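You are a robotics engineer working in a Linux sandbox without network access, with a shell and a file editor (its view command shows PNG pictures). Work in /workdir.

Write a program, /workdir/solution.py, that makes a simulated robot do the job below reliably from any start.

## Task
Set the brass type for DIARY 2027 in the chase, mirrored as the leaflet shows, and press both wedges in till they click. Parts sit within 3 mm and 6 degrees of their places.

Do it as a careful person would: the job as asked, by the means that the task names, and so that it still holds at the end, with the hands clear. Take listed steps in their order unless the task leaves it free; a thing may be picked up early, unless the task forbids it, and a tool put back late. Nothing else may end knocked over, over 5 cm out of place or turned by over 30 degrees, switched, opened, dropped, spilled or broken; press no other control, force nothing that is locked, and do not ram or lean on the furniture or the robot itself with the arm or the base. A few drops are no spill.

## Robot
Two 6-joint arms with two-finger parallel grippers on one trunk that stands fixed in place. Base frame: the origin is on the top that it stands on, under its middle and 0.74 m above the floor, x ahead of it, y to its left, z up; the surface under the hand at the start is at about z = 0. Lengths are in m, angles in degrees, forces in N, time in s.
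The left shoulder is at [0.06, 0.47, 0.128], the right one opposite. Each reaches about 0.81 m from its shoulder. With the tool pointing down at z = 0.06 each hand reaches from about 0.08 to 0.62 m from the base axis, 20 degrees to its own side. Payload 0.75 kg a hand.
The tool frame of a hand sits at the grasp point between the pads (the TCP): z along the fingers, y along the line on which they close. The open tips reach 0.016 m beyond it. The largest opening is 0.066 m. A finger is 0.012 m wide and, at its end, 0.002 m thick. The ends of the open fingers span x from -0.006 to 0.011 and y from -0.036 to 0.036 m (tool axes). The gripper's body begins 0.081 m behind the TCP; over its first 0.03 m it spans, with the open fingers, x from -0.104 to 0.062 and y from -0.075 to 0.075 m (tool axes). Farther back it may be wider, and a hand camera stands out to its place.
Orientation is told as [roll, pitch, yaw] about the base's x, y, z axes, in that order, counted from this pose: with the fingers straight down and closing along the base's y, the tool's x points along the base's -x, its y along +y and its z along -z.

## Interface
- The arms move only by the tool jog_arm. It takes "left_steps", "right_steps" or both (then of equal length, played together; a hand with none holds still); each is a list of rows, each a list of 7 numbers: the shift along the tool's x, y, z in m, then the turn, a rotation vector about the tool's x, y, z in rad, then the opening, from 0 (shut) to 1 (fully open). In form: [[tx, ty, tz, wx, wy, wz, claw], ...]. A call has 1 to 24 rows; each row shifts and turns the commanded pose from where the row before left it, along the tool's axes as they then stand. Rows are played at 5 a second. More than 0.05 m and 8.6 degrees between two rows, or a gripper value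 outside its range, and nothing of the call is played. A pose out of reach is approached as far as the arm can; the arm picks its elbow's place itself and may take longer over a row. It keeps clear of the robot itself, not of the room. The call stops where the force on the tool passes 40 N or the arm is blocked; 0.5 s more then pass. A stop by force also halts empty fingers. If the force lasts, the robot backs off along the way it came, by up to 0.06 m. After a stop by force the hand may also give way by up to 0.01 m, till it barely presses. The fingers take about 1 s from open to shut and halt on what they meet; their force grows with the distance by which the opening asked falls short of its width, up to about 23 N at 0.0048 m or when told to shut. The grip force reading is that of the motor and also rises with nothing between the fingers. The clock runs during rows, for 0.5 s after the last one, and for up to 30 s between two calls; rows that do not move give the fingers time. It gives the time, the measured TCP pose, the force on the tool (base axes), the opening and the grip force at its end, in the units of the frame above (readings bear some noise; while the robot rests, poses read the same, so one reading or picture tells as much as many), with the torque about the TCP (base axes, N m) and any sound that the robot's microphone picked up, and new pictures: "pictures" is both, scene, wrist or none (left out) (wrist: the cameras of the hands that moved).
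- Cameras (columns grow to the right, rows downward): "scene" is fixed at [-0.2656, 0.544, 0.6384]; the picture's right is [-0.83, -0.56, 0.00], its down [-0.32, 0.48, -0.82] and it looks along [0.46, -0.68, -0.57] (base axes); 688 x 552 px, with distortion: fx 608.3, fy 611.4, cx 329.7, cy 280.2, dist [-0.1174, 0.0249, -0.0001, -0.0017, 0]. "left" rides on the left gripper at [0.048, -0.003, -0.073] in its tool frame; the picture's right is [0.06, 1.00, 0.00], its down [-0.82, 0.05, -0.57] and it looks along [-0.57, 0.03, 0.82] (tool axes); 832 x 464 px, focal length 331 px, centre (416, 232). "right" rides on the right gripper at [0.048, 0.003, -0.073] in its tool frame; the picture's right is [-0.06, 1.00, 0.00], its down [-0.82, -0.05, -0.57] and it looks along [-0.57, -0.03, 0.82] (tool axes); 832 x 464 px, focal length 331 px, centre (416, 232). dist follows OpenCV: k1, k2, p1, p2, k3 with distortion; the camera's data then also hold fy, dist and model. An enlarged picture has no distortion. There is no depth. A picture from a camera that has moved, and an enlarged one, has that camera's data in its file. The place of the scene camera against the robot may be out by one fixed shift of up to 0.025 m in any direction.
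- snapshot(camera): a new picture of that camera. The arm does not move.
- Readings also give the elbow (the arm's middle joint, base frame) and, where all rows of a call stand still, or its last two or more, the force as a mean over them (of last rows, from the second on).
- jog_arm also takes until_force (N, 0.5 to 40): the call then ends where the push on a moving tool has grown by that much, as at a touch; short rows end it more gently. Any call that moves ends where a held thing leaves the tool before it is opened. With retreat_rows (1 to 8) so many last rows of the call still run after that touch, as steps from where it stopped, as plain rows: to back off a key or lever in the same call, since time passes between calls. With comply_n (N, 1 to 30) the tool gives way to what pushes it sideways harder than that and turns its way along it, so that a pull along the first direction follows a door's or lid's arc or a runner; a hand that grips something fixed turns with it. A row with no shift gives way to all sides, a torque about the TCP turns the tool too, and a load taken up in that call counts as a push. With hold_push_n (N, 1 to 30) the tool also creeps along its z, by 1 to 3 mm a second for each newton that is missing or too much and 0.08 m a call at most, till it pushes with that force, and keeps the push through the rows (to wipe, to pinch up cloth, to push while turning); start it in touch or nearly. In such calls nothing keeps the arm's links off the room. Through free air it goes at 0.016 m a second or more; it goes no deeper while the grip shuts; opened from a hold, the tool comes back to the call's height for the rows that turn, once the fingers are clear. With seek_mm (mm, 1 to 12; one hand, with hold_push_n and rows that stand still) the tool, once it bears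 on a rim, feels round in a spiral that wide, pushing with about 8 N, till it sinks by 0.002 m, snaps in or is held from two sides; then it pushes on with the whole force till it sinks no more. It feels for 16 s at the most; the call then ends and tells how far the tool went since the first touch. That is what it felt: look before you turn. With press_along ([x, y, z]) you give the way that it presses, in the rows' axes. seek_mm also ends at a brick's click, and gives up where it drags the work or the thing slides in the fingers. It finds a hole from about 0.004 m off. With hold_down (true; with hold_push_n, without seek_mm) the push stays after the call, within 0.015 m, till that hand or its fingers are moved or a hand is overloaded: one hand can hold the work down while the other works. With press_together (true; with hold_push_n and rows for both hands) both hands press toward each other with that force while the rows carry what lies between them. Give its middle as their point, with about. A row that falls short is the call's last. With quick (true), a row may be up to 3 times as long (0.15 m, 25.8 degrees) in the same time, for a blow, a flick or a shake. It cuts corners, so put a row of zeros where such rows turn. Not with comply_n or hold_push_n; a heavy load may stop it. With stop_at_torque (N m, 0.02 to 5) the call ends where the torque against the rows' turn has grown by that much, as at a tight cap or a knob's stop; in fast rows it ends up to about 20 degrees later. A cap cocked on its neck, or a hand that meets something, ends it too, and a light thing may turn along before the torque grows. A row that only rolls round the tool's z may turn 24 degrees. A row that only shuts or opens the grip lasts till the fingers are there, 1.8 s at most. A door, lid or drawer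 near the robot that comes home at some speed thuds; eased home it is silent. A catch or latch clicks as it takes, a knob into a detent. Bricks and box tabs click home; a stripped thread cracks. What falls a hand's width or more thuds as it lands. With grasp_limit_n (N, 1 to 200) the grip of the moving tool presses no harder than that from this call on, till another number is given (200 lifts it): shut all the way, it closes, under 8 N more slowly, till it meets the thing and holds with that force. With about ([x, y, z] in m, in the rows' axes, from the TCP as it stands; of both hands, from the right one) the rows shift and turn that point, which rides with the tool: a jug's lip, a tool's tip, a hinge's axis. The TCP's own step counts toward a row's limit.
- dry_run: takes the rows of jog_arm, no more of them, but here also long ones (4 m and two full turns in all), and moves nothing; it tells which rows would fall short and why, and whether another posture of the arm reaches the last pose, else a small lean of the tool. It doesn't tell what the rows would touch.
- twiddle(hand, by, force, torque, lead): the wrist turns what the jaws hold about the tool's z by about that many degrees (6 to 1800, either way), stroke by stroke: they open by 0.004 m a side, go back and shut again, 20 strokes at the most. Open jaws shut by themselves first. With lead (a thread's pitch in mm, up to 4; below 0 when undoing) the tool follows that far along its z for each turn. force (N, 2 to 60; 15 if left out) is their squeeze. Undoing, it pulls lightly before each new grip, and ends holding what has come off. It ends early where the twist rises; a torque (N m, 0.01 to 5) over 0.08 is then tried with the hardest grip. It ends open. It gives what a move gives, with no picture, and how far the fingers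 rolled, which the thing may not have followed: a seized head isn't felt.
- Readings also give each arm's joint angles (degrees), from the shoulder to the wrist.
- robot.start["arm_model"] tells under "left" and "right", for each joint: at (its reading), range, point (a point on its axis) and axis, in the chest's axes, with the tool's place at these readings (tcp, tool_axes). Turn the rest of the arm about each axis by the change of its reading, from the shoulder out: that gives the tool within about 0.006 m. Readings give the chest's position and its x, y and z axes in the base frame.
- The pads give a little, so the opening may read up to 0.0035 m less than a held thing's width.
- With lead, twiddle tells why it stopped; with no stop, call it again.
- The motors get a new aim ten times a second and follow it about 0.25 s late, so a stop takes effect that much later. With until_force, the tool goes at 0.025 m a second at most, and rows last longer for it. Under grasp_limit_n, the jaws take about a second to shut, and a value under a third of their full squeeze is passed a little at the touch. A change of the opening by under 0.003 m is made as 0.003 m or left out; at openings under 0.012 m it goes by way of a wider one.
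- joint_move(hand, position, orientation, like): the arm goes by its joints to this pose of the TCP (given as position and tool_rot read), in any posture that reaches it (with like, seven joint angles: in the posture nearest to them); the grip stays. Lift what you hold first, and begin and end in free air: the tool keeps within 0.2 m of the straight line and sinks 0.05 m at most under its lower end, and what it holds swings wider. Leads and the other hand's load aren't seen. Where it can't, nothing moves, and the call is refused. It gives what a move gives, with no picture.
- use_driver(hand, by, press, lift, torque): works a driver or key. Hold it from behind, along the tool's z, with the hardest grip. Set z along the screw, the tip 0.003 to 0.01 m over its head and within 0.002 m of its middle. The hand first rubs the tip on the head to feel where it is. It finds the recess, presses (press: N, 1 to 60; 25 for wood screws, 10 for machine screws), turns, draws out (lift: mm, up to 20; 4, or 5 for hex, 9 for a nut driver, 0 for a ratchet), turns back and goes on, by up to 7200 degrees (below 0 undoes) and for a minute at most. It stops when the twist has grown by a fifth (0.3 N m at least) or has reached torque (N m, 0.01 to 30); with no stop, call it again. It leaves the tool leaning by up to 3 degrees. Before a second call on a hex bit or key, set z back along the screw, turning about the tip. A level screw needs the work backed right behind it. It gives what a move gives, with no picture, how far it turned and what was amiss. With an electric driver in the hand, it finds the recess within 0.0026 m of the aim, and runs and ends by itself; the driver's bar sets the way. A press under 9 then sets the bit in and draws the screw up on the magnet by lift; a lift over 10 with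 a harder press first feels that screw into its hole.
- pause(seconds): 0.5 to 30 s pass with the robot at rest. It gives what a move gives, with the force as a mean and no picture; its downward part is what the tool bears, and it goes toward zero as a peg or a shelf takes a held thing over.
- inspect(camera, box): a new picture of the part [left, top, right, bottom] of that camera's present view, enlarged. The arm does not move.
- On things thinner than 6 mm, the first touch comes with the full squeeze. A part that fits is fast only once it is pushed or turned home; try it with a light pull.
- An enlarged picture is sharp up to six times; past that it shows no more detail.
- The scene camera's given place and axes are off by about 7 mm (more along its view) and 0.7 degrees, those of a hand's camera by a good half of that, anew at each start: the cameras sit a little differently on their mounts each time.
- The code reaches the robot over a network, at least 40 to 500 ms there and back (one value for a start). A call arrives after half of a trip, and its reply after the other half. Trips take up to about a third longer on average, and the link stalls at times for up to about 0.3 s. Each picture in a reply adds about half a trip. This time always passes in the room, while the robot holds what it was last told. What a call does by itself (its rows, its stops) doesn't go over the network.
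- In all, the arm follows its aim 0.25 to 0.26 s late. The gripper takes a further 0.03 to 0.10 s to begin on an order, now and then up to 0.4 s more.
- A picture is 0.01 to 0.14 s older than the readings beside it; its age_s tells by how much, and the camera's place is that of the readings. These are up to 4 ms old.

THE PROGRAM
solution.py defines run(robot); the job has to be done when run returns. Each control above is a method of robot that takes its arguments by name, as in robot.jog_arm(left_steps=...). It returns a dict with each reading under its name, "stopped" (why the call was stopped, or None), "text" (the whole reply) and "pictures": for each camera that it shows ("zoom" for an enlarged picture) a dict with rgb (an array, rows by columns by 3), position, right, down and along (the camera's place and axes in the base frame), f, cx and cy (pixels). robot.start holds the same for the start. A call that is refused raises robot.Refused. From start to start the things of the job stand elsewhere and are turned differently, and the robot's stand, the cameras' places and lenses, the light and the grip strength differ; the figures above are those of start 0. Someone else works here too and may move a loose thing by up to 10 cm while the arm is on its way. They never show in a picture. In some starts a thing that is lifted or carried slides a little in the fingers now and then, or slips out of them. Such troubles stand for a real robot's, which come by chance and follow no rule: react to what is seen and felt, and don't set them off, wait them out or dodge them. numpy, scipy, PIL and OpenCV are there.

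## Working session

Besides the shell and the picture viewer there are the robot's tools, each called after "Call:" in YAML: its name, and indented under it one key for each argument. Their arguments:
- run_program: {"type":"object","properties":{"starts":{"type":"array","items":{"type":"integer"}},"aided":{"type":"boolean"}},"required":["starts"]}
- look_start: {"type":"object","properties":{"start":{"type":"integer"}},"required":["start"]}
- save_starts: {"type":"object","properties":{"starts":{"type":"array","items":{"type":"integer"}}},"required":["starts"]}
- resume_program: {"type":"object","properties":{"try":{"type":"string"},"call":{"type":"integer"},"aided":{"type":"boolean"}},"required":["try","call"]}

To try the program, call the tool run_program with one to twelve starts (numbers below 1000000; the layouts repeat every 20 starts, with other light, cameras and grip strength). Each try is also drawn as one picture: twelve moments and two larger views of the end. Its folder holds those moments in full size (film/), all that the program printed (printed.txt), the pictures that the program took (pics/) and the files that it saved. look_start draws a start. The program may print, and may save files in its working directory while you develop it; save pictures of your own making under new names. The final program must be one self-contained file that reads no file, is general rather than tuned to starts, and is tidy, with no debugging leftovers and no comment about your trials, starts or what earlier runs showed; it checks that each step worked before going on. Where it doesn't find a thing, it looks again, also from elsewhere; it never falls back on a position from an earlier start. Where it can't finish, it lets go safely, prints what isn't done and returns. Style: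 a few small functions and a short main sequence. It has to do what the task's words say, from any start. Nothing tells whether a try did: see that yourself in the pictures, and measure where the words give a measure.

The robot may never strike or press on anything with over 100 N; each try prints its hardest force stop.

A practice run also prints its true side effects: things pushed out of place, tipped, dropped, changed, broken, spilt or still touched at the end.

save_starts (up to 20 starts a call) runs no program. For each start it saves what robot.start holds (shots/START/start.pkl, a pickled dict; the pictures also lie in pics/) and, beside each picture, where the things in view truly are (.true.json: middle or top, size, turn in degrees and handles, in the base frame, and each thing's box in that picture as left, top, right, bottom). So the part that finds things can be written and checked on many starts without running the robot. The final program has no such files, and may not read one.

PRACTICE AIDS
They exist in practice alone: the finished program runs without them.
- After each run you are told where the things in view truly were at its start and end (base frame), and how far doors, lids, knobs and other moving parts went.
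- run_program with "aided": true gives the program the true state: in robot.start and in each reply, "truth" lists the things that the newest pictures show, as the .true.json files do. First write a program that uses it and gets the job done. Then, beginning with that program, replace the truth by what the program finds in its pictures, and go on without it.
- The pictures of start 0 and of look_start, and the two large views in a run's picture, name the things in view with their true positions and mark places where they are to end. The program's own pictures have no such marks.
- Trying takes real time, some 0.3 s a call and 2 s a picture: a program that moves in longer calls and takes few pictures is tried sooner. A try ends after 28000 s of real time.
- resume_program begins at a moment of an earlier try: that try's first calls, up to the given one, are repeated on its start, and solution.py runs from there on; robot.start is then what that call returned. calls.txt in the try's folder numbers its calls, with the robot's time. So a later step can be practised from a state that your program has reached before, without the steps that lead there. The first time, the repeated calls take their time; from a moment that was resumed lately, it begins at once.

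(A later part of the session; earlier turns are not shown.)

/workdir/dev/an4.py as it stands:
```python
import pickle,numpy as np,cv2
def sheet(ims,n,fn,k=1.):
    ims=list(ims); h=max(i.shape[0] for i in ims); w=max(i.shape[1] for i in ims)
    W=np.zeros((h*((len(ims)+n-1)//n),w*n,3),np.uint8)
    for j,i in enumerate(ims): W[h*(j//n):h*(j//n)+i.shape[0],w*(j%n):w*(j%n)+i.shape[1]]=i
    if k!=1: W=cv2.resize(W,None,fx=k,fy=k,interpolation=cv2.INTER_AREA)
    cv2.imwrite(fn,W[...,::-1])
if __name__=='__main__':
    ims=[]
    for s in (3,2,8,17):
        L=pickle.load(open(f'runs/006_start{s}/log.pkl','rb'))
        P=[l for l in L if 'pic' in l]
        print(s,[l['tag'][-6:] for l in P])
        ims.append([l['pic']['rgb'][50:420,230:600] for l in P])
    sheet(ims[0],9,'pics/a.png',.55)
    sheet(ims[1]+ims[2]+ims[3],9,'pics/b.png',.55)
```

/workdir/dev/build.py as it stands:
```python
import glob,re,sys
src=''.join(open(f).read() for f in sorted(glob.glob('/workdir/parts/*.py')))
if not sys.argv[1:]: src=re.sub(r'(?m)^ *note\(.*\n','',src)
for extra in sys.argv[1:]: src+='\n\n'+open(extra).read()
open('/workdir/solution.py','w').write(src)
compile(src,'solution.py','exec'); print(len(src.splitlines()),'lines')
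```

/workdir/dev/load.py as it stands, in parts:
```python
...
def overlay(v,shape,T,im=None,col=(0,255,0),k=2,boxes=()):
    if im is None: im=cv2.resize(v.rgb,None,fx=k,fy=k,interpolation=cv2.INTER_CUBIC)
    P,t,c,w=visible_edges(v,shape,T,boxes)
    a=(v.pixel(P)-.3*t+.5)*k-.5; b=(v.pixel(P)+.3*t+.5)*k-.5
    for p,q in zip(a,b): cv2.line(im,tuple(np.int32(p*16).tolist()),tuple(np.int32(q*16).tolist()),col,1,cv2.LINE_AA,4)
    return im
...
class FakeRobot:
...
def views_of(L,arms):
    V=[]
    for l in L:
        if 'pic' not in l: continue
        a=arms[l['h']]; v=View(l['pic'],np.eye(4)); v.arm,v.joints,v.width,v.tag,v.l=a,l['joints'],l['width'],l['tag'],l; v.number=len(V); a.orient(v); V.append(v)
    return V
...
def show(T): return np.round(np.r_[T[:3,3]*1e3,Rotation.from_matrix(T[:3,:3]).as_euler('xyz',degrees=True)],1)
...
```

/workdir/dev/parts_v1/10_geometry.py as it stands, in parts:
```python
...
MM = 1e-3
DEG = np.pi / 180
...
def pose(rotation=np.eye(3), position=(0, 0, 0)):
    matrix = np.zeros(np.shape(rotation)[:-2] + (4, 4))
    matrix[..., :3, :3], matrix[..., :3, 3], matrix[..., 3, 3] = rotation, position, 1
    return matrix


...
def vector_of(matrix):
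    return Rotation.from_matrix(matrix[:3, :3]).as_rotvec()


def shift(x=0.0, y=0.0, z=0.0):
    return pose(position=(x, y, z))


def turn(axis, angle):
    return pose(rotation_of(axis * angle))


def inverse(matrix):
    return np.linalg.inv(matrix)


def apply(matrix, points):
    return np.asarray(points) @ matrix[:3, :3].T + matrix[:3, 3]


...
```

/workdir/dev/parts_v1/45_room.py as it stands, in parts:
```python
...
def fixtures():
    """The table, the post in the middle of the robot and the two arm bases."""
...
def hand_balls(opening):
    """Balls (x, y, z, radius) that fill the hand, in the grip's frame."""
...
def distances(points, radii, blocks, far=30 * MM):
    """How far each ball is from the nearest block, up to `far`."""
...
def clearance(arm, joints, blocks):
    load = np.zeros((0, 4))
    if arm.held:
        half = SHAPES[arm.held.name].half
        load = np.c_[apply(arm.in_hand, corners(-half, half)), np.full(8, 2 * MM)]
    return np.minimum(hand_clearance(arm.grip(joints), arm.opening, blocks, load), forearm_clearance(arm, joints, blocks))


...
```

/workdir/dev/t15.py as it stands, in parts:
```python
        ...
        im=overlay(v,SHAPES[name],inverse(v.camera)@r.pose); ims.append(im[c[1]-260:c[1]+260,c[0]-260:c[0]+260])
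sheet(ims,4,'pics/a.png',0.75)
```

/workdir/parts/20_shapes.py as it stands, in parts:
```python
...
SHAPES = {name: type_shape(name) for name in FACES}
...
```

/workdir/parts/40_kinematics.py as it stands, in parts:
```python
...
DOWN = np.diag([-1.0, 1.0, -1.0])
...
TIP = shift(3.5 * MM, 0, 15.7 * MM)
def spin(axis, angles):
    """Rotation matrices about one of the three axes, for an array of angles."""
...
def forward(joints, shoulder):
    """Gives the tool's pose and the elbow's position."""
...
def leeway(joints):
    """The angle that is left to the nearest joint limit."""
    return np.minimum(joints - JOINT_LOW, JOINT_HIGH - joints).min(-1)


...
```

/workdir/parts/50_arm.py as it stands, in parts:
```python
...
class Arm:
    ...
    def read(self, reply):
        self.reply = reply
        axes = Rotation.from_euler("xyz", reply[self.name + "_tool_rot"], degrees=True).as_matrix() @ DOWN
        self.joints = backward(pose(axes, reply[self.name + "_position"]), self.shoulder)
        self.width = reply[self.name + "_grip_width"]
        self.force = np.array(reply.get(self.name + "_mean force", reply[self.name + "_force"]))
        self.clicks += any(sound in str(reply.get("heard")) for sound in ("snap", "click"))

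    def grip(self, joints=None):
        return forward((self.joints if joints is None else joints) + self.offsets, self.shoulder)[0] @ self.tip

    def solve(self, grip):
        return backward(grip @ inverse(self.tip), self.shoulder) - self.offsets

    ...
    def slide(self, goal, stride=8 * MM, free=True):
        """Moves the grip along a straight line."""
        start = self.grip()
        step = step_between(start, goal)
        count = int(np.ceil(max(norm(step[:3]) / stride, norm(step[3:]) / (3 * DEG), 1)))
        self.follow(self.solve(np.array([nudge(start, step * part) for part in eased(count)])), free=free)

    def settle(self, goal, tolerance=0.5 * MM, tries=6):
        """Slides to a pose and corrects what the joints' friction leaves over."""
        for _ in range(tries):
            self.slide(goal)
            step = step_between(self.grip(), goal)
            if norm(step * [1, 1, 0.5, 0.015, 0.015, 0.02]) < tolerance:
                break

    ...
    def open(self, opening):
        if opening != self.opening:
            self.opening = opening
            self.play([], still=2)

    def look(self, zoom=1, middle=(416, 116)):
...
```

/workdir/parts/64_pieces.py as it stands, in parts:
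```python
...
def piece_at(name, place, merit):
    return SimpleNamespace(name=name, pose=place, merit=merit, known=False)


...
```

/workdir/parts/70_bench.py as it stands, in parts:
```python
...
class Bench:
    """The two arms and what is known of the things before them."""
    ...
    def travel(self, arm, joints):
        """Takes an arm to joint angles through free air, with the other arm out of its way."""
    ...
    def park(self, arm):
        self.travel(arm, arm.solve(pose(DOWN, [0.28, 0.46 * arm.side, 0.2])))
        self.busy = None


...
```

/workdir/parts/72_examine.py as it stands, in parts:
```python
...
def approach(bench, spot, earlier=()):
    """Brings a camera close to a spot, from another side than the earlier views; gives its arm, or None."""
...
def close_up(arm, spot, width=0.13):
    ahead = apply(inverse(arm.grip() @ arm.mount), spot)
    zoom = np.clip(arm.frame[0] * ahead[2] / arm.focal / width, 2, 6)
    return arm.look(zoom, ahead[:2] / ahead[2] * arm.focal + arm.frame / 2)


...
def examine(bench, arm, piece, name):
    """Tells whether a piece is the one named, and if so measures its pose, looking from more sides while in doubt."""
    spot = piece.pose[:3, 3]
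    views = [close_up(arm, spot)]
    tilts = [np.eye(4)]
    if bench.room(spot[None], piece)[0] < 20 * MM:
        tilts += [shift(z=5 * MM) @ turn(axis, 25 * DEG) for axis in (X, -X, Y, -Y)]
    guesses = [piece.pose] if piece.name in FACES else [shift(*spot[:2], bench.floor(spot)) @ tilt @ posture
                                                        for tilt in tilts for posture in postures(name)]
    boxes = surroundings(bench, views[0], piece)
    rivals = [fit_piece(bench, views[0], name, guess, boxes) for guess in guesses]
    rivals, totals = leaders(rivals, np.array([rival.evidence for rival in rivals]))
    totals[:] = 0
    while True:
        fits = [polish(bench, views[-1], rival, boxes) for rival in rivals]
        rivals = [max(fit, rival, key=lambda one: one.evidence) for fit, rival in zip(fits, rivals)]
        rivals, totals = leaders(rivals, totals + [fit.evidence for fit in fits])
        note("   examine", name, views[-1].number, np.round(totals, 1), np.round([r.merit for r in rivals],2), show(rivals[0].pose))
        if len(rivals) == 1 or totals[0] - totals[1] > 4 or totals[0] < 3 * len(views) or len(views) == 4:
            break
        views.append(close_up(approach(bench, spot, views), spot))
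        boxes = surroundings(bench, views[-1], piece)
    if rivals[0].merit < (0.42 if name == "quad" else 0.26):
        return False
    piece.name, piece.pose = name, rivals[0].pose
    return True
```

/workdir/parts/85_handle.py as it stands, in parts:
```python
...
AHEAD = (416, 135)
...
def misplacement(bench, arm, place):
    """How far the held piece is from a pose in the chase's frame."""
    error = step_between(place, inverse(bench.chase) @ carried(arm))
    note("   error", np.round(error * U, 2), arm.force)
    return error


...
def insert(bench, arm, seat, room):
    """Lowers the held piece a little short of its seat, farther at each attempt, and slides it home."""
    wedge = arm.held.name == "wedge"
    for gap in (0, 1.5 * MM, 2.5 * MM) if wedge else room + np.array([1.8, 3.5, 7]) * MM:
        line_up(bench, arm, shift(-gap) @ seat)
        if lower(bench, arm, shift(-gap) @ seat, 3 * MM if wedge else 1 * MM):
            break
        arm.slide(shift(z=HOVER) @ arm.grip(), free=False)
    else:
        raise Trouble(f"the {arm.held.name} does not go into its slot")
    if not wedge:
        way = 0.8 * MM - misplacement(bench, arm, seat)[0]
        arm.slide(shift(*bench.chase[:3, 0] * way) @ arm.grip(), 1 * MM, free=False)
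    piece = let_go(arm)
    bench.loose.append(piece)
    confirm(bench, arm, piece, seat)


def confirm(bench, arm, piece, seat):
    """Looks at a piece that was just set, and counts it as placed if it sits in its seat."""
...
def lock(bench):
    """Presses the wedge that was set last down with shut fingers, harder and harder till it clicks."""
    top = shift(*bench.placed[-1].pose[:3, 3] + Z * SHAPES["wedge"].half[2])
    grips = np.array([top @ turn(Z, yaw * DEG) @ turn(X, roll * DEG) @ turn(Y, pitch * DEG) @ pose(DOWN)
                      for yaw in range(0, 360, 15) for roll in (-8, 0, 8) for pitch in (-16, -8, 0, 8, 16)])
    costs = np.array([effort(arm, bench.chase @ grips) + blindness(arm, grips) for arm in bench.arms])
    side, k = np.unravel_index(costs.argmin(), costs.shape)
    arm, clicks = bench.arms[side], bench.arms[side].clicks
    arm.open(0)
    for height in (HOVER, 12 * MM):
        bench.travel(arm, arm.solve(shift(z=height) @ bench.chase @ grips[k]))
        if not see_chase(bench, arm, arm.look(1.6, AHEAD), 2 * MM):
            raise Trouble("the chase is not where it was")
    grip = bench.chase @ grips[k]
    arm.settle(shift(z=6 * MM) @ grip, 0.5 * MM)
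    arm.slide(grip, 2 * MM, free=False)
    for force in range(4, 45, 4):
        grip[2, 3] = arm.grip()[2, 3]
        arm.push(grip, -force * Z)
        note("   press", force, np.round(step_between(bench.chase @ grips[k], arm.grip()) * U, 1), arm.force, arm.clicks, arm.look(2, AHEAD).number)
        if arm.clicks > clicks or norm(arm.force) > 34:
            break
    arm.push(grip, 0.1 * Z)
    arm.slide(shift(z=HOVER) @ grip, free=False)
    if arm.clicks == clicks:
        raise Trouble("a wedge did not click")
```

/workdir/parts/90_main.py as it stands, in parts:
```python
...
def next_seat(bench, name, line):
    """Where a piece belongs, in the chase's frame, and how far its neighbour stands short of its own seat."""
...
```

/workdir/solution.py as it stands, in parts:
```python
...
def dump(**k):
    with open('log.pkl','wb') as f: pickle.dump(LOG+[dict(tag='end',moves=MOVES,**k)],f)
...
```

```bash
cd /workdir; cat >> dev/load.py <<'E'
def rawlog(run): return pickle.load(open(f'/workdir/runs/{run}/log.pkl','rb'))
def at(run,L,n):
    """bench and view as they were at look n"""
    l=dict(L[n]); l['pic']=dict(l['pic']); l['pic']['rgb']=cv2.imdecode(l['pic']['rgb'],1) if l['pic']['rgb'].ndim<3 else l['pic']['rgb']
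    b=Bench(FakeRobot(0)); arms={a.name:a for a in b.arms}; b.unseen=[]; b.trays=L[-1]['trays']; b.leaflet=L[-1]['leaflet']
    for x in L[:n+1]: a=arms[x['h']]; a.mount,a.offsets,a.tip,a.joints,a.width=x['mount'],x['offsets'],x['tip'],x['joints'],x['width']
    v=views_of([l],arms)[0]; v.number=n; b.busy=a; b.chase=l['chase']
    b.placed=[piece_at(m,T,1) for m,T in l['placed']]; b.loose=[piece_at(m,T,1) for m,T in l['loose']]
    if l['held']: a.held,a.in_hand=piece_at(l['held'],np.eye(4),1),l['in_hand']
    return b,a,v
E
cat > dev/t20.py <<'E'
exec(open('/workdir/dev/load.py').read())
for run in sys.argv[1:]:
    L=rawlog(run)
    for i,l in enumerate(L[:-1]):
        if l['chain'][:2]!=['check','insert']: continue
        b,a,v=at(run,L,i); a.look=lambda *x: v
        b.placed=[]; b.loose=[]
        for n,T in l['placed']:
            seat,room=next_seat(b,n,np.sign(T[1,3])*.023)
            if T[0,0]<0: seat=seat@turn(Z,np.pi)
            b.placed.append(piece_at(n,seat,1))
        b.placed.pop(); b.chase=l['chase']; p=piece_at(n,b.chase@T,1); b.loose=[p]; t0=time.time()
        def note(*a):
            if 'placed' in a[0]: print(*a,round(time.time()-t0,1))
        try: confirm(b,a,p,seat)
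        except Trouble as t: print('   !!',t)
E
python dev/t20.py 011_start0 011_start9 011_start18
```

```text
   placed 36 D 0.57 [-0.3  0.2  0.2 -0.2 -0.2  0.1] 0.5
   placed 48 I 0.54 [-0.1 -0.1  0.2  0.1  0.  -0.2] 0.4
   placed 61 A 0.6 [-0.4 -0.   0.3 -0.1 -0.1 -0.4] 0.4
   placed 71 R 0.61 [ 0.1 -0.  -0.   0.1  0.3  0.1] 0.5
   placed 81 Y 0.57 [-0.  -0.3  0.2 -0.   0.2  0. ] 0.5
   placed 91 2 0.55 [-2.  -0.2  0.   0.   0.1  0. ] 0.4
   placed 105 0 0.57 [-2.1 -0.3  0.  -0.2 -0.1 -0.3] 0.5
   placed 117 2 0.52 [-1.8 -0.3  0.  -0.1 -0.1  0.3] 0.4
   placed 131 7 0.53 [-1.1 -0.3  0.1  0.1  0.1 -0.2] 0.4
   placed 144 quad 0.67 [-2.  -0.6  1.  -1.7  2.6  0.4] 0.3
   placed 35 D 0.54 [-0.3 -0.2 -0.1 -0.1 -0.1 -0.5] 0.6
   placed 47 I 0.58 [-1.3  0.2 -0.  -0.1  0.1 -0.1] 0.4
   placed 57 A 0.54 [-1.1  0.1  0.  -0.1 -0.   0.1] 0.5
   placed 71 R 0.57 [-1.   0.3  0.  -0.1 -0.   0.1] 0.6
   placed 81 Y 0.52 [-1.4 -0.1  0.4 -0.1  0.2 -0.2] 0.5
   placed 94 2 0.55 [ 0.4 -0.1  0.  -0.2 -0.1  0.1] 0.5
   placed 105 0 0.58 [-1.9  0.2 -0.1 -0.2 -0.1 -0.2] 0.5
   placed 115 2 0.53 [-2.2  0.2 -0.4  0.1  0.1 -0.1] 0.5
   placed 127 7 0.51 [-1.2  0.1  0.4 -0.4 -0.   0.1] 0.4
   placed 141 quad 0.78 [ 0.6 -0.3  0.2 -0.1  0.  -0.2] 0.3
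   placed 157 wedge 0.63 [-0.3 -0.   0.5  0.1 -0.   0.9] 0.3
   placed 170 wedge 0.55 [ 0.4  0.   0.6 -0.2  0.6 -0.4] 0.4
   placed 37 D 0.58 [-0.3 -0.1 -0.   0.1 -0.  -0.4] 0.5
   placed 51 I 0.57 [-0.3  0.3 -0.   0.2  0.1  0.4] 0.4
   placed 62 A 0.57 [-0.4 -0.2  0.2  0.2  0.3 -0.1] 0.5
   placed 76 R 0.6 [-0.7 -0.1 -0.1  0.1  0.  -0.4] 0.6
   placed 86 Y 0.6 [-1.9  0.2  0.1  0.1  0.  -0.1] 0.5
   placed 96 2 0.52 [-0.3  0.2 -0.6 -0.2  0.1 -0.2] 0.5
   placed 107 0 0.58 [ 0.  -0.  -0.3  0.  -0.  -0. ] 0.5
   placed 121 2 0.55 [-1.3  0.2 -0.1 -0.  -0.   0.3] 0.4
   placed 135 7 0.57 [-0.7 -0.2  0.3 -0.2  0.1  0.2] 0.4
   placed 150 quad 0.61 [-1.3 -0.  -0.1  0.  -0.2  0.4] 0.3
   placed 163 wedge 0.47 [ 1.4 -0.2  1.2  0.2  0.3  0.5] 0.3
```

```bash
cd /workdir; python - <<'E'
def sub(f,a,b,n=1):
    s=open(f).read(); assert s.count(a)>=1,(f,a); open(f,'w').write(s.replace(a,b,n))
sub('parts/85_handle.py','''arm.slide(shift(*bench.chase[:3, 0] * way) @ arm.grip(), 1 * MM, free=False)''','''arm.settle(shift(*bench.chase[:3, 0] * way) @ arm.grip(), 0.7 * MM, 2, 1 * MM)
        note("   slid", round(way * 1e3, 1), np.round(misplacement(bench, arm, seat)[0] * 1e3, 1))''')
sub('parts/50_arm.py','''tolerance=0.5 * MM, tries=6):''','''tolerance=0.5 * MM, tries=6, stride=8 * MM):''')
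sub('parts/50_arm.py','''            self.slide(goal)
''','''            self.slide(goal, stride)
''')
sub('parts/85_handle.py',''', arm.clicks, arm.look(2, AHEAD).number)''',''', arm.clicks)''')
sub('parts/72_examine.py','''        views.append(close_up(approach(bench, spot, views), spot))''','''        views.append(close_up(approach(bench, spot, views) or arm, spot))''')
E
python dev/build.py dev/logging.inc
```

```text
1630 lines
```

Call:
run_program:
  starts: [22,26,36,37]

```text
start 22: the program ran to its end; ended at 743 s after 379 calls; force stops 0; side effects: none; picture: runs/013_start22/film.png
truly, at the start (base frame, m): type chase middle [0.254, 0.128, 0.01], turned -88.0 degrees; type letter d middle [0.216, 0.51, 0.012], turned -43.0 degrees; type letter i middle [0.361, 0.447, 0.02], turned -121.0 degrees; type letter a middle [0.378, 0.518, 0.012], turned -41.0 degrees; type letter r middle [0.551, 0.4, 0.012], turned -152.0 degrees; type letter y middle [0.363, 0.398, 0.02], turned 83.0 degrees; type figure two middle [0.452, 0.027, 0.012], turned 149.0 degrees; type figure nought middle [0.241, 0.0, 0.016], turned 42.0 degrees; type figure two middle [0.449, -0.031, 0.012], turned 129.0 degrees; type figure seven middle [0.16, -0.083, 0.012], turned -152.0 degrees; blank quad middle [0.327, -0.032, 0.018], turned -172.0 degrees; locking wedge middle [0.42, 0.086, 0.007], turned -145.0 degrees; locking wedge middle [0.36, 0.112, 0.007], turned -13.0 degrees; type letter e middle [0.341, 0.321, 0.02], turned -91.0 degrees; type letter p middle [0.28, 0.432, 0.02], turned -90.0 degrees; letter galley middle [0.314, 0.349, 0.007], turned -93.0 degrees
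truly, at the end (base frame, m): type chase middle [0.254, 0.128, 0.01], turned -88.0 degrees; type letter d middle [0.216, 0.51, 0.012], turned -43.0 degrees; type letter i middle [0.361, 0.447, 0.02], turned -121.0 degrees; type letter a middle [0.378, 0.518, 0.012], turned -41.0 degrees; type letter r middle [0.551, 0.4, 0.012], turned -152.0 degrees; type letter y middle [0.363, 0.398, 0.02], turned 83.0 degrees; type figure two middle [0.452, 0.027, 0.012], turned 149.0 degrees; type figure nought middle [0.241, 0.0, 0.016], turned 42.0 degrees; type figure two middle [0.449, -0.031, 0.012], turned 129.0 degrees; type figure seven middle [0.16, -0.083, 0.012], turned -152.0 degrees; blank quad middle [0.327, -0.032, 0.018], turned -172.0 degrees; locking wedge middle [0.42, 0.086, 0.007], turned -145.0 degrees; locking wedge middle [0.36, 0.112, 0.007], turned -13.0 degrees; leaflet middle [0.609, 0.096, 0.133], turned -90.0 degrees; figure galley middle [0.313, -0.114, 0.007], turned -98.0 degrees
Trouble: the fingers did not close on the D
Trouble: the D can't be found
Trouble: the D does not lie as it did
Trouble: the left arm was stopped: stopped in row 17 (left hand): the arm was blocked; the commanded pose is now the measured one
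Trouble: the left arm was stopped: stopped in row 4 (left hand): the arm was blocked; the commanded pose is now the measured one
Trouble: no clear way for the left arm
Trouble: no clear way for the left arm
Not done: set the D, set the I, set the A, set the R, set the Y, set the 2, set the 0, set the 2, set the 7, set the quad, set the upper wedge, press the upper wedge, set the lower wedge, press the lower wedge
placed 0 clicks [0, 0]

start 26: the program ran to its end; ended at 1930 s after 1231 calls; force stops 0; side effects: none; picture: runs/013_start26/film.png
truly, at the start (base frame, m): type chase middle [0.352, 0.042, 0.01], turned -173.0 degrees; type letter d middle [0.499, 0.028, 0.012], turned 177.0 degrees; type letter i middle [0.281, 0.329, 0.006], turned 109.0 degrees; type letter a middle [0.5, 0.163, 0.012], turned 161.0 degrees; type letter r middle [0.431, 0.472, 0.012], turned 104.0 degrees; type letter y middle [0.268, 0.44, 0.012], turned -88.0 degrees; type figure two middle [0.21, -0.188, 0.012], turned 64.0 degrees; type figure nought middle [0.489, -0.124, 0.012], turned 120.0 degrees; type figure two middle [0.18, -0.093, 0.012], turned -142.0 degrees; type figure seven middle [0.209, -0.043, 0.012], turned -47.0 degrees; blank quad middle [0.442, -0.315, 0.018], turned 35.0 degrees; locking wedge middle [0.358, -0.085, 0.007], turned -49.0 degrees; locking wedge middle [0.208, 0.086, 0.007], turned 1.0 degrees; type letter e middle [0.403, 0.233, 0.02], turned -89.0 degrees; letter galley middle [0.375, 0.26, 0.007], turned -90.0 degrees; type figure six middle [0.368, -0.199, 0.02], turned -84.0 degrees
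truly, at the end (base frame, m): type chase middle [0.352, 0.042, 0.01], turned -173.0 degrees; type letter d middle [0.311, 0.014, 0.022], turned -173.0 degrees; type letter i middle [0.327, 0.016, 0.022], turned -173.0 degrees; type letter a middle [0.343, 0.018, 0.022], turned -173.0 degrees; type letter r middle [0.364, 0.02, 0.022], turned -173.0 degrees; type letter y middle [0.384, 0.022, 0.022], turned -173.0 degrees; type figure two middle [0.339, 0.063, 0.022], turned -173.0 degrees; type figure nought middle [0.321, 0.062, 0.022], turned 7.0 degrees; type figure two middle [0.304, 0.06, 0.022], turned -173.0 degrees; type figure seven middle [0.356, 0.066, 0.022], turned -173.0 degrees; blank quad middle [0.377, 0.068, 0.02], turned -173.0 degrees; locking wedge middle [0.396, 0.07, 0.023], turned -173.0 degrees; locking wedge middle [0.402, 0.025, 0.023], turned -174.0 degrees; type letter p middle [0.337, 0.341, 0.02], turned -87.0 degrees; letter galley middle [0.375, 0.26, 0.007], turned -90.0 degrees; type letter e middle [0.403, 0.233, 0.02], turned -89.0 degrees
Trouble: the left arm was stopped: stopped in row 7 (left hand): the held thing left the tool; the commanded pose is now the measured one
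Trouble: the chase is not where it was
Trouble: the chase is not where it was
Trouble: the chase is not where it was
placed 12 clicks [2, 0]

start 36: the program ran to its end; ended at 1909 s after 1173 calls; force stops 0; side effects: none; picture: runs/013_start36/film.png
truly, at the start (base frame, m): type chase middle [0.21, 0.115, 0.01], turned -162.0 degrees; type letter d middle [0.336, 0.173, 0.012], turned 83.0 degrees; type letter i middle [0.512, 0.354, 0.012], turned 3.0 degrees; type letter a middle [0.322, 0.433, 0.02], turned 102.0 degrees; type letter r middle [0.425, 0.147, 0.012], turned -168.0 degrees; type letter y middle [0.337, 0.052, 0.012], turned -163.0 degrees; type figure two middle [0.218, -0.237, 0.012], turned -49.0 degrees; type figure nought middle [0.38, 0.092, 0.012], turned 179.0 degrees; type figure seven middle [0.573, -0.223, 0.012], turned -129.0 degrees; blank quad middle [0.406, -0.027, 0.018], turned -99.0 degrees; locking wedge middle [0.501, 0.157, 0.007], turned -169.0 degrees; locking wedge middle [0.414, 0.031, 0.007], turned -76.0 degrees; type figure six middle [0.337, -0.066, 0.02], turned -90.0 degrees; figure galley middle [0.375, -0.13, 0.007], turned -90.0 degrees; type letter e middle [0.399, 0.359, 0.02], turned -96.0 degrees; letter galley middle [0.375, 0.39, 0.007], turned -97.0 degrees
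truly, at the end (base frame, m): type chase middle [0.21, 0.115, 0.01], turned -162.0 degrees; type letter d middle [0.175, 0.08, 0.022], turned -162.0 degrees; type letter i middle [0.19, 0.085, 0.022], turned -162.0 degrees; type letter a middle [0.206, 0.089, 0.022], turned -162.0 degrees; type letter r middle [0.226, 0.096, 0.022], turned -162.0 degrees; type letter y middle [0.245, 0.103, 0.022], turned -162.0 degrees; type figure two middle [0.192, 0.133, 0.022], turned -162.0 degrees; type figure nought middle [0.176, 0.128, 0.022], turned 18.0 degrees; type figure seven middle [0.21, 0.139, 0.022], turned -161.0 degrees; blank quad middle [0.406, -0.027, 0.018], turned -99.0 degrees; locking wedge middle [0.501, 0.157, 0.007], turned -169.0 degrees; locking wedge middle [0.414, 0.031, 0.007], turned -76.0 degrees; type letter p middle [0.347, 0.475, 0.02], turned -94.0 degrees; letter galley middle [0.375, 0.39, 0.007], turned -97.0 degrees; type letter e middle [0.399, 0.359, 0.02], turned -96.0 degrees; figure galley middle [0.375, -0.13, 0.007], turned -90.0 degrees
Trouble: the R does not go into its slot
Trouble: the R does not lie as it did
Trouble: the fingers did not close on the quad
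Trouble: no hand can take the quad where it lies
Trouble: no hand can take the quad where it lies
Trouble: no hand can take the quad where it lies
Trouble: no hand can take the quad where it lies
Trouble: no hand can take the quad where it lies
Trouble: no hand can take the quad where it lies
Not done: set the quad, set the upper wedge, press the upper wedge, set the lower wedge, press the lower wedge
placed 9 clicks [0, 0]

start 37: the program ran to its end; ended at 654 s after 361 calls; force stops 0; side effects: none; picture: runs/013_start37/film.png
truly, at the start (base frame, m): type chase middle [0.241, -0.034, 0.01], turned -93.0 degrees; type letter d middle [0.131, 0.099, 0.012], turned -19.0 degrees; type letter i middle [0.458, 0.287, 0.012], turned 85.0 degrees; type letter a middle [0.451, 0.181, 0.012], turned 45.0 degrees; type letter r middle [0.326, -0.044, 0.012], turned -157.0 degrees; type letter y middle [0.506, 0.228, 0.012], turned 108.0 degrees; type figure two middle [0.408, -0.1, 0.012], turned 120.0 degrees; type figure nought middle [0.123, -0.149, 0.012], turned -102.0 degrees; type figure two middle [0.217, -0.212, 0.012], turned 41.0 degrees; type figure seven middle [0.493, -0.324, 0.012], turned -4.0 degrees; blank quad middle [0.24, -0.324, 0.015], turned -84.0 degrees; locking wedge middle [0.088, -0.006, 0.007], turned 83.0 degrees; locking wedge middle [0.384, -0.039, 0.007], turned -42.0 degrees; type letter e middle [0.353, 0.183, 0.02], turned -89.0 degrees; letter galley middle [0.325, 0.21, 0.007], turned -90.0 degrees; type figure six middle [0.287, -0.216, 0.02], turned -90.0 degrees
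truly, at the end (base frame, m): type chase middle [0.241, -0.034, 0.01], turned -93.0 degrees; type letter d middle [0.262, -0.079, 0.022], turned -92.0 degrees; type letter i middle [0.461, 0.298, 0.012], turned 88.0 degrees; type letter a middle [0.451, 0.181, 0.012], turned 45.0 degrees; type letter r middle [0.326, -0.044, 0.012], turned -157.0 degrees; type letter y middle [0.506, 0.228, 0.012], turned 108.0 degrees; type figure two middle [0.408, -0.1, 0.012], turned 120.0 degrees; type figure nought middle [0.123, -0.149, 0.012], turned -102.0 degrees; type figure two middle [0.217, -0.212, 0.012], turned 41.0 degrees; type figure seven middle [0.493, -0.324, 0.012], turned -4.0 degrees; blank quad middle [0.24, -0.324, 0.015], turned -84.0 degrees; locking wedge middle [0.088, -0.006, 0.007], turned 83.0 degrees; locking wedge middle [0.384, -0.039, 0.007], turned -42.0 degrees; type letter p middle [0.287, 0.291, 0.02], turned -87.0 degrees; figure galley middle [0.325, -0.28, 0.007], turned -90.0 degrees; type figure six middle [0.287, -0.216, 0.02], turned -90.0 degrees
Trouble: the I has turned too far in the fingers
Trouble: the I does not lie as it did
Trouble: the I has turned too far in the fingers
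Trouble: the I has turned too far in the fingers
Trouble: the I has turned too far in the fingers
Trouble: the I does not lie as it did
Trouble: the I does not lie as it did
Not done: set the I, set the A, set the R, set the Y, set the 2, set the 0, set the 2, set the 7, set the quad, set the upper wedge, press the upper wedge, set the lower wedge, press the lower wedge
placed 1 clicks [0, 0]
```

```bash
cd /workdir; cat runs/013_start22/notes.txt | cut -c1-200; cat > dev/ls.py <<'E'
import sys,pickle
L=pickle.load(open(f'/workdir/runs/{sys.argv[1]}/log.pkl','rb')); a,b=map(int,sys.argv[2:4]); last=None
for i,l in list(enumerate(L[:-1]))[a:b]:
    t=(l['h'][0],'<'.join(l['chain'][:2]))
    if t!=last: print(f"| {i} {t[0]} {t[1]} {l['time']:.0f}",end=' ')
    last=t
E
python dev/ls.py 013_start22 0 200
```

```text
calibrated [0.7 1.7 1.2 1.  0.7 2.3 0.9 0.5 1.2 0.9 1.5 1.4 1.5 0.9]
   examine D 27 [35.] [0.49] [207.2 512.2  11.2   0.3  -0.1 -42. ]
D left [207.2 512.2  11.2   0.3  -0.1 -42. ] seat [ 0.  0. -1.] 211
   hover 28 0.54 [-0.  -0.1  0.2  0.1  0.5 -0. ]
   gripped 0.0 [-0.6  0.  14.7  0.   0.   0. ]
TROUBLE the fingers did not close on the D 231 176
   examine D 31 [0.] [0.] [206.3 511.7  11.2   0.2   0.4 -42.2]
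TROUBLE the D can't be found 446 457
   examine D 72 [35.6] [0.49] [208.1 510.7  10.9  -0.3   0.3 -42.2]
D left [208.1 510.7  10.9  -0.3   0.3 -42.2] seat [-0.01 -0.   -1.  ] 484
   hover 73 0.0 [ 0.  0.  0. -0.  0. -0.]
TROUBLE the D does not lie as it did 509 480
   TEXT 562 ['stops so far: 1', 'stopped in row 17 (left hand): the arm was blocked; the commanded pose is now the measured one']
TROUBLE the left arm was stopped: stopped in row 17 (left hand): the arm was blocked; the commanded pose is now the measured one 562 480
   TEXT 573 ['stops so far: 1']
   TEXT 676 ['stops so far: 2', 'stopped in row 4 (left hand): the arm was blocked; the commanded pose is now the measured one']
TROUBLE the left arm was stopped: stopped in row 4 (left hand): the arm was blocked; the commanded pose is now the measured one 676 480
TROUBLE no clear way for the left arm 677 480
TROUBLE no clear way for the left arm 677 480
   TEXT 701 ['stops so far: 2']
| 0 l overview<first_sighting 10 | 1 l tour_chase<calibrate 24 | 7 r overview<first_sighting 96 | 8 r tour_chase<calibrate 105 | 14 r overview<survey_views 153 | 20 l overview<survey_views 185 | 26 l find<set_piece 211 | 27 l close_up<examine 211 | 28 l close_up<come_down_on 217 | 29 l overview<first_sighting 242 | 30 l find<set_piece 250 | 31 l close_up<examine 250 | 32 l overview<survey_views 260 | 38 r overview<survey_views 292 | 56 l overview<survey_views 374 | 68 r find<set_piece 452 | 70 r overview<first_sighting 470 | 71 l find<set_piece 484 | 72 l close_up<examine 484 | 73 l close_up<come_down_on 509 | 74 l overview<first_sighting 519 
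```

```bash
cd /workdir; cat > dev/w.py <<'E'
# usage: w.py cols scale run:n,n ...  (overlays held piece, chase and loose pieces as known after the look)
exec(open('/workdir/dev/load.py').read())
ims=[]
for spec in sys.argv[3:]:
    run,ns=spec.split(':'); L=rawlog(run)
    for n in map(int,ns.split(',')):
        b,a,v=at(run,L,n); l=L[n]
        nx=L[n+1] if 'pic' in L[n+1] else l
        im=v.rgb.copy(); ch=nx['chase']; boxes=[(inverse(v.camera)@ch@T,-SHAPES[m].half,SHAPES[m].half) for m,T in l['placed']]
        if l['held']:
            T=inverse(a.mount)@(nx['in_hand'] if nx['held'] else l['in_hand']); overlay(v,SHAPES[l['held']],T,im,(0,255,255),1); boxes.append((T,-SHAPES[l['held']].half,SHAPES[l['held']].half))
        for m,T in nx['loose']:
            if m!='brass': overlay(v,SHAPES[m],inverse(v.camera)@T,im,(255,0,255),1)
        overlay(v,SHAPES['chase'],inverse(v.camera)@ch,im,(0,255,0),1,boxes)
        cv2.putText(im,f"{run[-2:]} {n} {l['chain'][:2][-1]}",(5,24),0,.8,(255,255,255),2); ims.append(im)
sheet(ims,int(sys.argv[1]),'pics/a.png',float(sys.argv[2]))
E
python dev/w.py 3 0.55 013_start22:26,28,30,31,72,73; cat > dev/m.py <<'E'
exec(open('/workdir/dev/load.py').read())
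L=rawlog(sys.argv[1]); t0,t1=map(float,sys.argv[2:4])
for m in L[-1]['moves']:
    if t0<=m['time']<=t1: print(round(m['time'],1),m['h'][0],'<'.join(m['chain'][1:4]),'q',np.round(np.degrees(m['joints'])).astype(int),'d',np.round(np.degrees(m['joints']-m['command']),1),'p',np.round(m['grip'][:3,3]*1e3,1),'F',np.round(m['force']).astype(int),m['width'],m['extra'] or '')
E
python dev/m.py 013_start22 205 232
```

```text
211.0 l sweep<travel<approach q [  7  -5 124   4  84   3] d [-0.2  1.6 -0.4 -0.1 -0.  -0.2] p [254.5 513.5  91.6] F [4 0 0] 0.066 
213.2 l come_down_on<pick<set_piece q [  8  -5 124   4  84   3] d [-0.1  1.6 -0.3 -0.1 -0.  -0. ] p [254.  513.8  91.5] F [ 2  0 -1] 0.0381 
217.2 l sweep<travel<come_down_on q [ 14 -33 150   0  60  52] d [ 0.3  1.7 -0.6 -0.1  0.1  0.4] p [207.7 512.8  60.6] F [3 1 0] 0.0381 
219.3 l slide<settle<come_down_on q [ 13 -29 153   0  53  51] d [ 0.6  0.4 -0.6 -0.3  0.2  0.6] p [208.2 511.3  34.5] F [0 1 1] 0.0381 
220.3 l slide<settle<come_down_on q [ 13 -29 153   1  53  51] d [ 0.1  0.2 -0.4 -0.2 -0.1  0.4] p [207.3 511.9  32.5] F [0 0 2] 0.0381 
221.1 l slide<settle<come_down_on q [ 13 -28 154   1  52  51] d [-0.  -3.1 -2.1 -0.1  4.4  0.6] p [207.2 511.9  30.3] F [ 0 -1  2] 0.0381 
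221.8 l slide<settle<come_down_on q [ 13 -28 154   1  52  51] d [-0.2 -6.4 -3.7 -0.   9.   0.7] p [206.9 511.9  30. ] F [0 0 2] 0.0381 
222.6 l slide<settle<come_down_on q [ 13 -28 154   1  52  51] d [-0.4 -9.6 -5.2  0.1 13.5  0.7] p [206.8 511.8  29.9] F [1 0 2] 0.0381 
223.3 l slide<settle<come_down_on q [ 13 -28 154   1  52  51] d [ -0.5 -12.9  -6.7   0.1  18.    0.8] p [206.5 511.8  29.7] F [0 0 2] 0.0381 
224.1 l slide<settle<come_down_on q [ 13 -28 154   1  52  51] d [ -0.7 -16.2  -8.1   0.2  22.5   0.8] p [206.3 511.8  29.6] F [1 0 2] 0.0381 
224.9 l slide<settle<come_down_on q [ 13 -28 154   1  52  51] d [ -0.8 -19.5  -9.5   0.2  27.    0.9] p [206.2 511.8  29.5] F [0 0 2] 0.0381 
226.4 l pick<set_piece<persist q [ 13 -28 154   1  52  51] d [ -0.7 -19.4  -9.5   0.3  27.    1. ] p [205.9 512.   29.4] F [ 0 -1  1] 0.0 
228.0 l let_go<pick<set_piece q [ 13 -28 154   1  52  51] d [ -0.8 -19.4  -9.4   0.3  27.    0.9] p [205.7 511.8  29.3] F [-1  0  1] 0.0381 
231.4 l slide<let_go<pick q [ 12 -38 134   1  80  52] d [ -1.   -1.4 -14.3   0.3  15.8   0.7] p [218.5 510.7 151.4] F [ 1  0 -2] 0.0381 
```

View /workdir/pics/a.png

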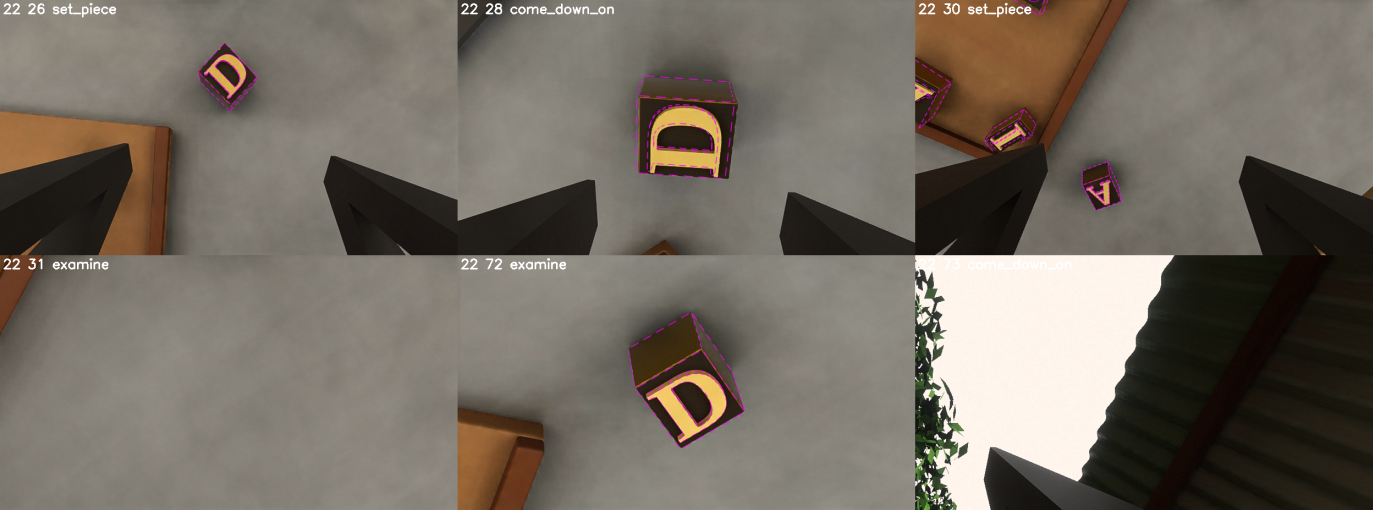

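```bash
cd /workdir; cat > dev/p_dry.py <<'E'
def rows_to(arm,grips):
    tools=[forward(arm.command,arm.shoulder)[0]]+[g@inverse(TIP) for g in grips]
    return [np.r_[s[:3,3],vector_of(s),1].tolist() for s in (inverse(a)@b for a,b in zip(tools,tools[1:]))]
def _run(robot):
    b=Bench(robot); a=b.arms[0]; b.trays=[]; b.park(a)
    R=spin(2,-38*DEG)@DOWN
    r=robot.dry_run(left_steps=rows_to(a,[pose(R,[.207,.512,z]) for z in (.15,.06,.04,.03,.02,.01)]))
    print({k:v for k,v in r.items() if k not in('pictures',)})
    b.travel(a,a.solve(pose(R,[.207,.512,.06]))); a.slide(pose(R,[.207,.512,.03])); a.slide(pose(R,[.207,.512,.025]),free=False); print([l for l in a.reply['text'].splitlines() if not l.startswith(('left_','right_','chest'))]); print(show(a.grip()))
E
python dev/build.py dev/logging.inc dev/p_dry.py
```

```text
1641 lines
```

Call:
run_program:
  starts: [2]

```text
start 2: the program ran to its end; ended at 10 s after 6 calls; force stops 0; side effects: none; picture: runs/014_start2/film.png
truly, at the start (base frame, m): type chase middle [0.254, 0.128, 0.01], turned -88.0 degrees; type letter d middle [0.216, 0.51, 0.012], turned -43.0 degrees; type letter i middle [0.361, 0.447, 0.02], turned -121.0 degrees; type letter a middle [0.378, 0.518, 0.012], turned -41.0 degrees; type letter r middle [0.551, 0.4, 0.012], turned -152.0 degrees; type letter y middle [0.363, 0.398, 0.02], turned 83.0 degrees; type figure two middle [0.452, 0.027, 0.012], turned 149.0 degrees; type figure nought middle [0.241, 0.0, 0.016], turned 42.0 degrees; type figure two middle [0.449, -0.031, 0.012], turned 129.0 degrees; type figure seven middle [0.16, -0.083, 0.012], turned -152.0 degrees; blank quad middle [0.327, -0.032, 0.018], turned -172.0 degrees; locking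 wedge middle [0.42, 0.086, 0.007], turned -145.0 degrees; locking wedge middle [0.36, 0.112, 0.007], turned -13.0 degrees; type letter p middle [0.28, 0.432, 0.02], turned -90.0 degrees; type letter e middle [0.341, 0.321, 0.02], turned -91.0 degrees; letter galley middle [0.314, 0.349, 0.007], turned -93.0 degrees
truly, at the end (base frame, m): type chase middle [0.254, 0.128, 0.01], turned -88.0 degrees; type letter d middle [0.216, 0.51, 0.012], turned -43.0 degrees; type letter i middle [0.361, 0.447, 0.02], turned -121.0 degrees; type letter a middle [0.378, 0.518, 0.012], turned -41.0 degrees; type letter r middle [0.551, 0.4, 0.012], turned -152.0 degrees; type letter y middle [0.363, 0.398, 0.02], turned 83.0 degrees; type figure two middle [0.452, 0.027, 0.012], turned 149.0 degrees; type figure nought middle [0.241, 0.0, 0.016], turned 42.0 degrees; type figure two middle [0.449, -0.031, 0.012], turned 129.0 degrees; type figure seven middle [0.16, -0.083, 0.012], turned -152.0 degrees; blank quad middle [0.327, -0.032, 0.018], turned -172.0 degrees; locking wedge middle [0.42, 0.086, 0.007], turned -145.0 degrees; locking wedge middle [0.36, 0.112, 0.007], turned -13.0 degrees; type letter p middle [0.28, 0.432, 0.02], turned -90.0 degrees; letter galley middle [0.314, 0.349, 0.007], turned -93.0 degrees; type letter e middle [0.341, 0.321, 0.02], turned -91.0 degrees
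{'stopped': None, 'text': "left hand would fall short: row 3, 4, 5, 6 (row 3: the arm would meet the robot's body; short by 0.017 m and 0.0 degrees; no clear posture reaches the last pose from here; it does with the tool turned by [-24.0, 18.0, 0.0] degrees about the base axes)", 'left hand would fall short': "row 3, 4, 5, 6 (row 3: the arm would meet the robot's body; short by 0.017 m and 0.0 degrees; no clear posture reaches the last pose from here; it does with the tool turned by [-24.0, 18.0, 0.0] degrees about the base axes)"}
['time_s: 9.6', "left hand out of reach, approached as far as the arm can: row 1 (row 1: the arm would meet the robot's body; short by 0.005 m and 0.0 degrees)", "left joints allow a turn about the tool's z of: [0.0, -90.0]"]
[209.2 514.3  56.3 179.1   0.3 141.8]
placed 0 clicks [0, 0]
```

```bash
cd /workdir; cat > dev/p_dry.py <<'E'
def rows_to(arm,grips):
    tools=[forward(arm.command,arm.shoulder)[0]]+[g@inverse(TIP) for g in grips]
    return [np.r_[s[:3,3],vector_of(s),1].tolist() for s in (inverse(a)@b for a,b in zip(tools,tools[1:]))]
def _run(robot):
    b=Bench(robot); b.trays=[]; b.park(b.arms[1]); b.park(b.arms[0]); rng=np.random.default_rng(0); out=[]
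    for a in b.arms:
      n=0
      while n<(1100 if a.side>0 else 400):
        c=[a.shoulder[:2],np.zeros(2)][n%2]; r=rng.uniform(.07,.26); t=rng.uniform(-2,2); p=np.r_[c+r*np.array([np.cos(t),np.sin(t)]),rng.choice([.012,.02,.06,.12,.2])]
        R=spin(2,rng.uniform(-np.pi,np.pi))@spin(0,rng.normal(0,8*DEG))@spin(1,rng.choice([0,1,1])*rng.uniform(-50,50)*DEG)@DOWN
        g=pose(R,p); q=a.solve(g)
        if leeway(q)<1*DEG or clearance(a,q[None],fixtures())[0]<-.01: continue
        path=np.linspace(a.command,q,9)[1:]; G=a.grip(path); G[:-1,2,3]+=np.r_[.02,.04,.05,.05,.05,.05,.04]
        if leeway(a.solve(G)).min()<0: continue
        try: t=robot.dry_run(**{a.name+'_steps':rows_to(a,G)})['text']
        except robot.Refused as e: continue
        out.append((a.name,G,t)); n+=1
    pickle.dump(out,open('dry.pkl','wb'))
E
python dev/build.py dev/logging.inc dev/p_dry.py; sed -n 1,60p runs/013_start36/notes.txt >/dev/null; grep -n "TROUBLE\|^[A-Za-z0-9]* \(left\|right\)" runs/013_start36/notes.txt | cut -c1-130 | head -24
```

```text
1650 lines
3:D left [337.4 167.4  12.2   0.2  -0.2  82.7] seat [-0.  0. -1.] 248
39:I left [ 515.2  347.5   13.3    0.6   -0.1 -177.3] seat [ 0.09 -0.01 -1.  ] 360
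75:A left [325.5 428.9  20.1   0.    0.1 101.5] seat [ 0. -0. -1.] 469
102:R left [ 425.2  142.6   11.7    0.    -0.1 -167.9] seat [-0. -0. -1.] 563
169:TROUBLE the R does not go into its slot 765 212
172:R left [ 426.2  140.4   12.4    0.2    0.  -168.5] seat [ 0. -0. -1.] 794
174:TROUBLE the R does not lie as it did 801 212
176:R left [ 328.1  158.3   12.    -0.     0.1 -179.9] seat [ 0.  0. -1.] 898
197:Y left [ 337.2   47.3   11.5   -0.1    0.  -163.5] seat [-0.  0. -1.] 959
224:2 left [240.9 -70.3  11.1   0.1  -0.1  36.1] seat [-0.07 -0.05 -1.  ] 1050
254:0 left [380.   87.4  11.4   0.2  -0.2  -0.6] seat [ 0.  0. -1.] 1162
284:2 right [ 218.4 -239.8   11.1   -0.     0.   -49.5] seat [-0.27  0.32 -0.91] 1270
340:7 right [ 574.4 -225.4    8.5   -1.1    0.3 -129.8] seat [ 0.31  0.4  -0.86] 1439
402:quad right [225.6  78.8  33.1  89.9  -0.1  18.1] stop [-0.22  0.67 -0.71] 1640
405:TROUBLE the fingers did not close on the quad 1266 1674
408:TROUBLE no hand can take the quad where it lies 1707 1692
412:TROUBLE no hand can take the quad where it lies 1740 1692
417:TROUBLE no hand can take the quad where it lies 1781 1692
422:TROUBLE no hand can take the quad where it lies 1827 1692
425:TROUBLE no hand can take the quad where it lies 1852 1692
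430:TROUBLE no hand can take the quad where it lies 1894 1692
```

Call:
run_program:
  starts: [2]

```text
start 2: the program ran to its end; ended at 285 s after 1504 calls; force stops 0; side effects: none; picture: runs/015_start2/film.png
truly, at the start (base frame, m): type chase middle [0.254, 0.128, 0.01], turned -88.0 degrees; type letter d middle [0.216, 0.51, 0.012], turned -43.0 degrees; type letter i middle [0.361, 0.447, 0.02], turned -121.0 degrees; type letter a middle [0.378, 0.518, 0.012], turned -41.0 degrees; type letter r middle [0.551, 0.4, 0.012], turned -152.0 degrees; type letter y middle [0.363, 0.398, 0.02], turned 83.0 degrees; type figure two middle [0.452, 0.027, 0.012], turned 149.0 degrees; type figure nought middle [0.241, 0.0, 0.016], turned 42.0 degrees; type figure two middle [0.449, -0.031, 0.012], turned 129.0 degrees; type figure seven middle [0.16, -0.083, 0.012], turned -152.0 degrees; blank quad middle [0.327, -0.032, 0.018], turned -172.0 degrees; locking wedge middle [0.42, 0.086, 0.007], turned -145.0 degrees; locking wedge middle [0.36, 0.112, 0.007], turned -13.0 degrees; type letter p middle [0.28, 0.432, 0.02], turned -90.0 degrees; type letter e middle [0.341, 0.321, 0.02], turned -91.0 degrees; letter galley middle [0.314, 0.349, 0.007], turned -93.0 degrees
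truly, at the end (base frame, m): type chase middle [0.254, 0.128, 0.01], turned -88.0 degrees; type letter d middle [0.216, 0.51, 0.012], turned -43.0 degrees; type letter i middle [0.361, 0.447, 0.02], turned -121.0 degrees; type letter a middle [0.378, 0.518, 0.012], turned -41.0 degrees; type letter r middle [0.551, 0.4, 0.012], turned -152.0 degrees; type letter y middle [0.363, 0.398, 0.02], turned 83.0 degrees; type figure two middle [0.452, 0.027, 0.012], turned 149.0 degrees; type figure nought middle [0.241, 0.0, 0.016], turned 42.0 degrees; type figure two middle [0.449, -0.031, 0.012], turned 129.0 degrees; type figure seven middle [0.16, -0.083, 0.012], turned -152.0 degrees; blank quad middle [0.327, -0.032, 0.018], turned -172.0 degrees; locking wedge middle [0.42, 0.086, 0.007], turned -145.0 degrees; locking wedge middle [0.36, 0.112, 0.007], turned -13.0 degrees; type letter p middle [0.28, 0.432, 0.02], turned -90.0 degrees; letter galley middle [0.314, 0.349, 0.007], turned -93.0 degrees; type letter e middle [0.341, 0.321, 0.02], turned -91.0 degrees
placed 0 clicks [0, 0]
```

```bash
cd /workdir; cat > dev/t21.py <<'E'
exec(open('/workdir/dev/load.py').read())
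import re,collections
D=pickle.load(open('runs/015_start2/dry.pkl','rb')); b=Bench(FakeRobot(2)); arms={a.name:a for a in b.arms}
print(collections.Counter(re.sub(r'[-\d.]+(, [-\d.]+)*','N',t)[:95].replace('left','H').replace('right','H') for _,_,t in D).most_common(8))
S=[]
for h,G,t in D:
    a=arms[h]; m=re.search(r'row ([\d, ]+) \(row (\d+): ([^;]*);',t)
    first=int(m.group(2)) if m else 9
    for k in range(min(first,8)):
        if k>=3 or k+1==first: S.append((h,a.solve(G[k]),k+1==first,m and m.group(3),G[k]))
pickle.dump(S,open('dev/selfhits.pkl','wb'))
F=fixtures()
for nm,B in (('post',F[1:3]),('base',F[3:])):
    rows=[]
    for h,q,hit,why,g in S:
        a=arms[h]; near_post=norm(g[:2,3])<norm(g[:2,3]-a.shoulder[:2])
        if near_post!=(nm=='post') or (hit and 'body' not in why): continue
        pts=hand_balls(.066); P=apply(g,pts[:,:3])
        rows.append((distances(P,pts[:,3],B,.2).min()*1e3,hit))
    rows=np.array(rows); print(nm)
    for lo in range(-10,100,10):
        m=(rows[:,0]>=lo)&(rows[:,0]<lo+10); print(f"  {lo}: {int(rows[m,1].sum())}/{m.sum()}",end='')
    m=rows[:,0]>=100; print('  more',int(rows[m,1].sum()),m.sum())
E
python dev/t21.py
```

```text
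[('every row is in reach', 1367), ("H hand would fall short: row N (row N: the arm would meet the robot's body; short by N m and", 101), ("H hand would fall short: row N (row N: the arm would meet the robot's body; short by N m an", 32)]
post
  -10: 14/47  0: 1/63  10: 1/61  20: 0/61  30: 0/61  40: 0/65  50: 0/69  60: 0/70  70: 0/90  80: 0/98  90: 0/100  more 0 1857
base
  -10: 27/37  0: 26/52  10: 19/42  20: 18/62  30: 17/111  40: 7/122  50: 0/148  60: 0/191  70: 0/197  80: 0/277  90: 0/303  more 0 3295
```

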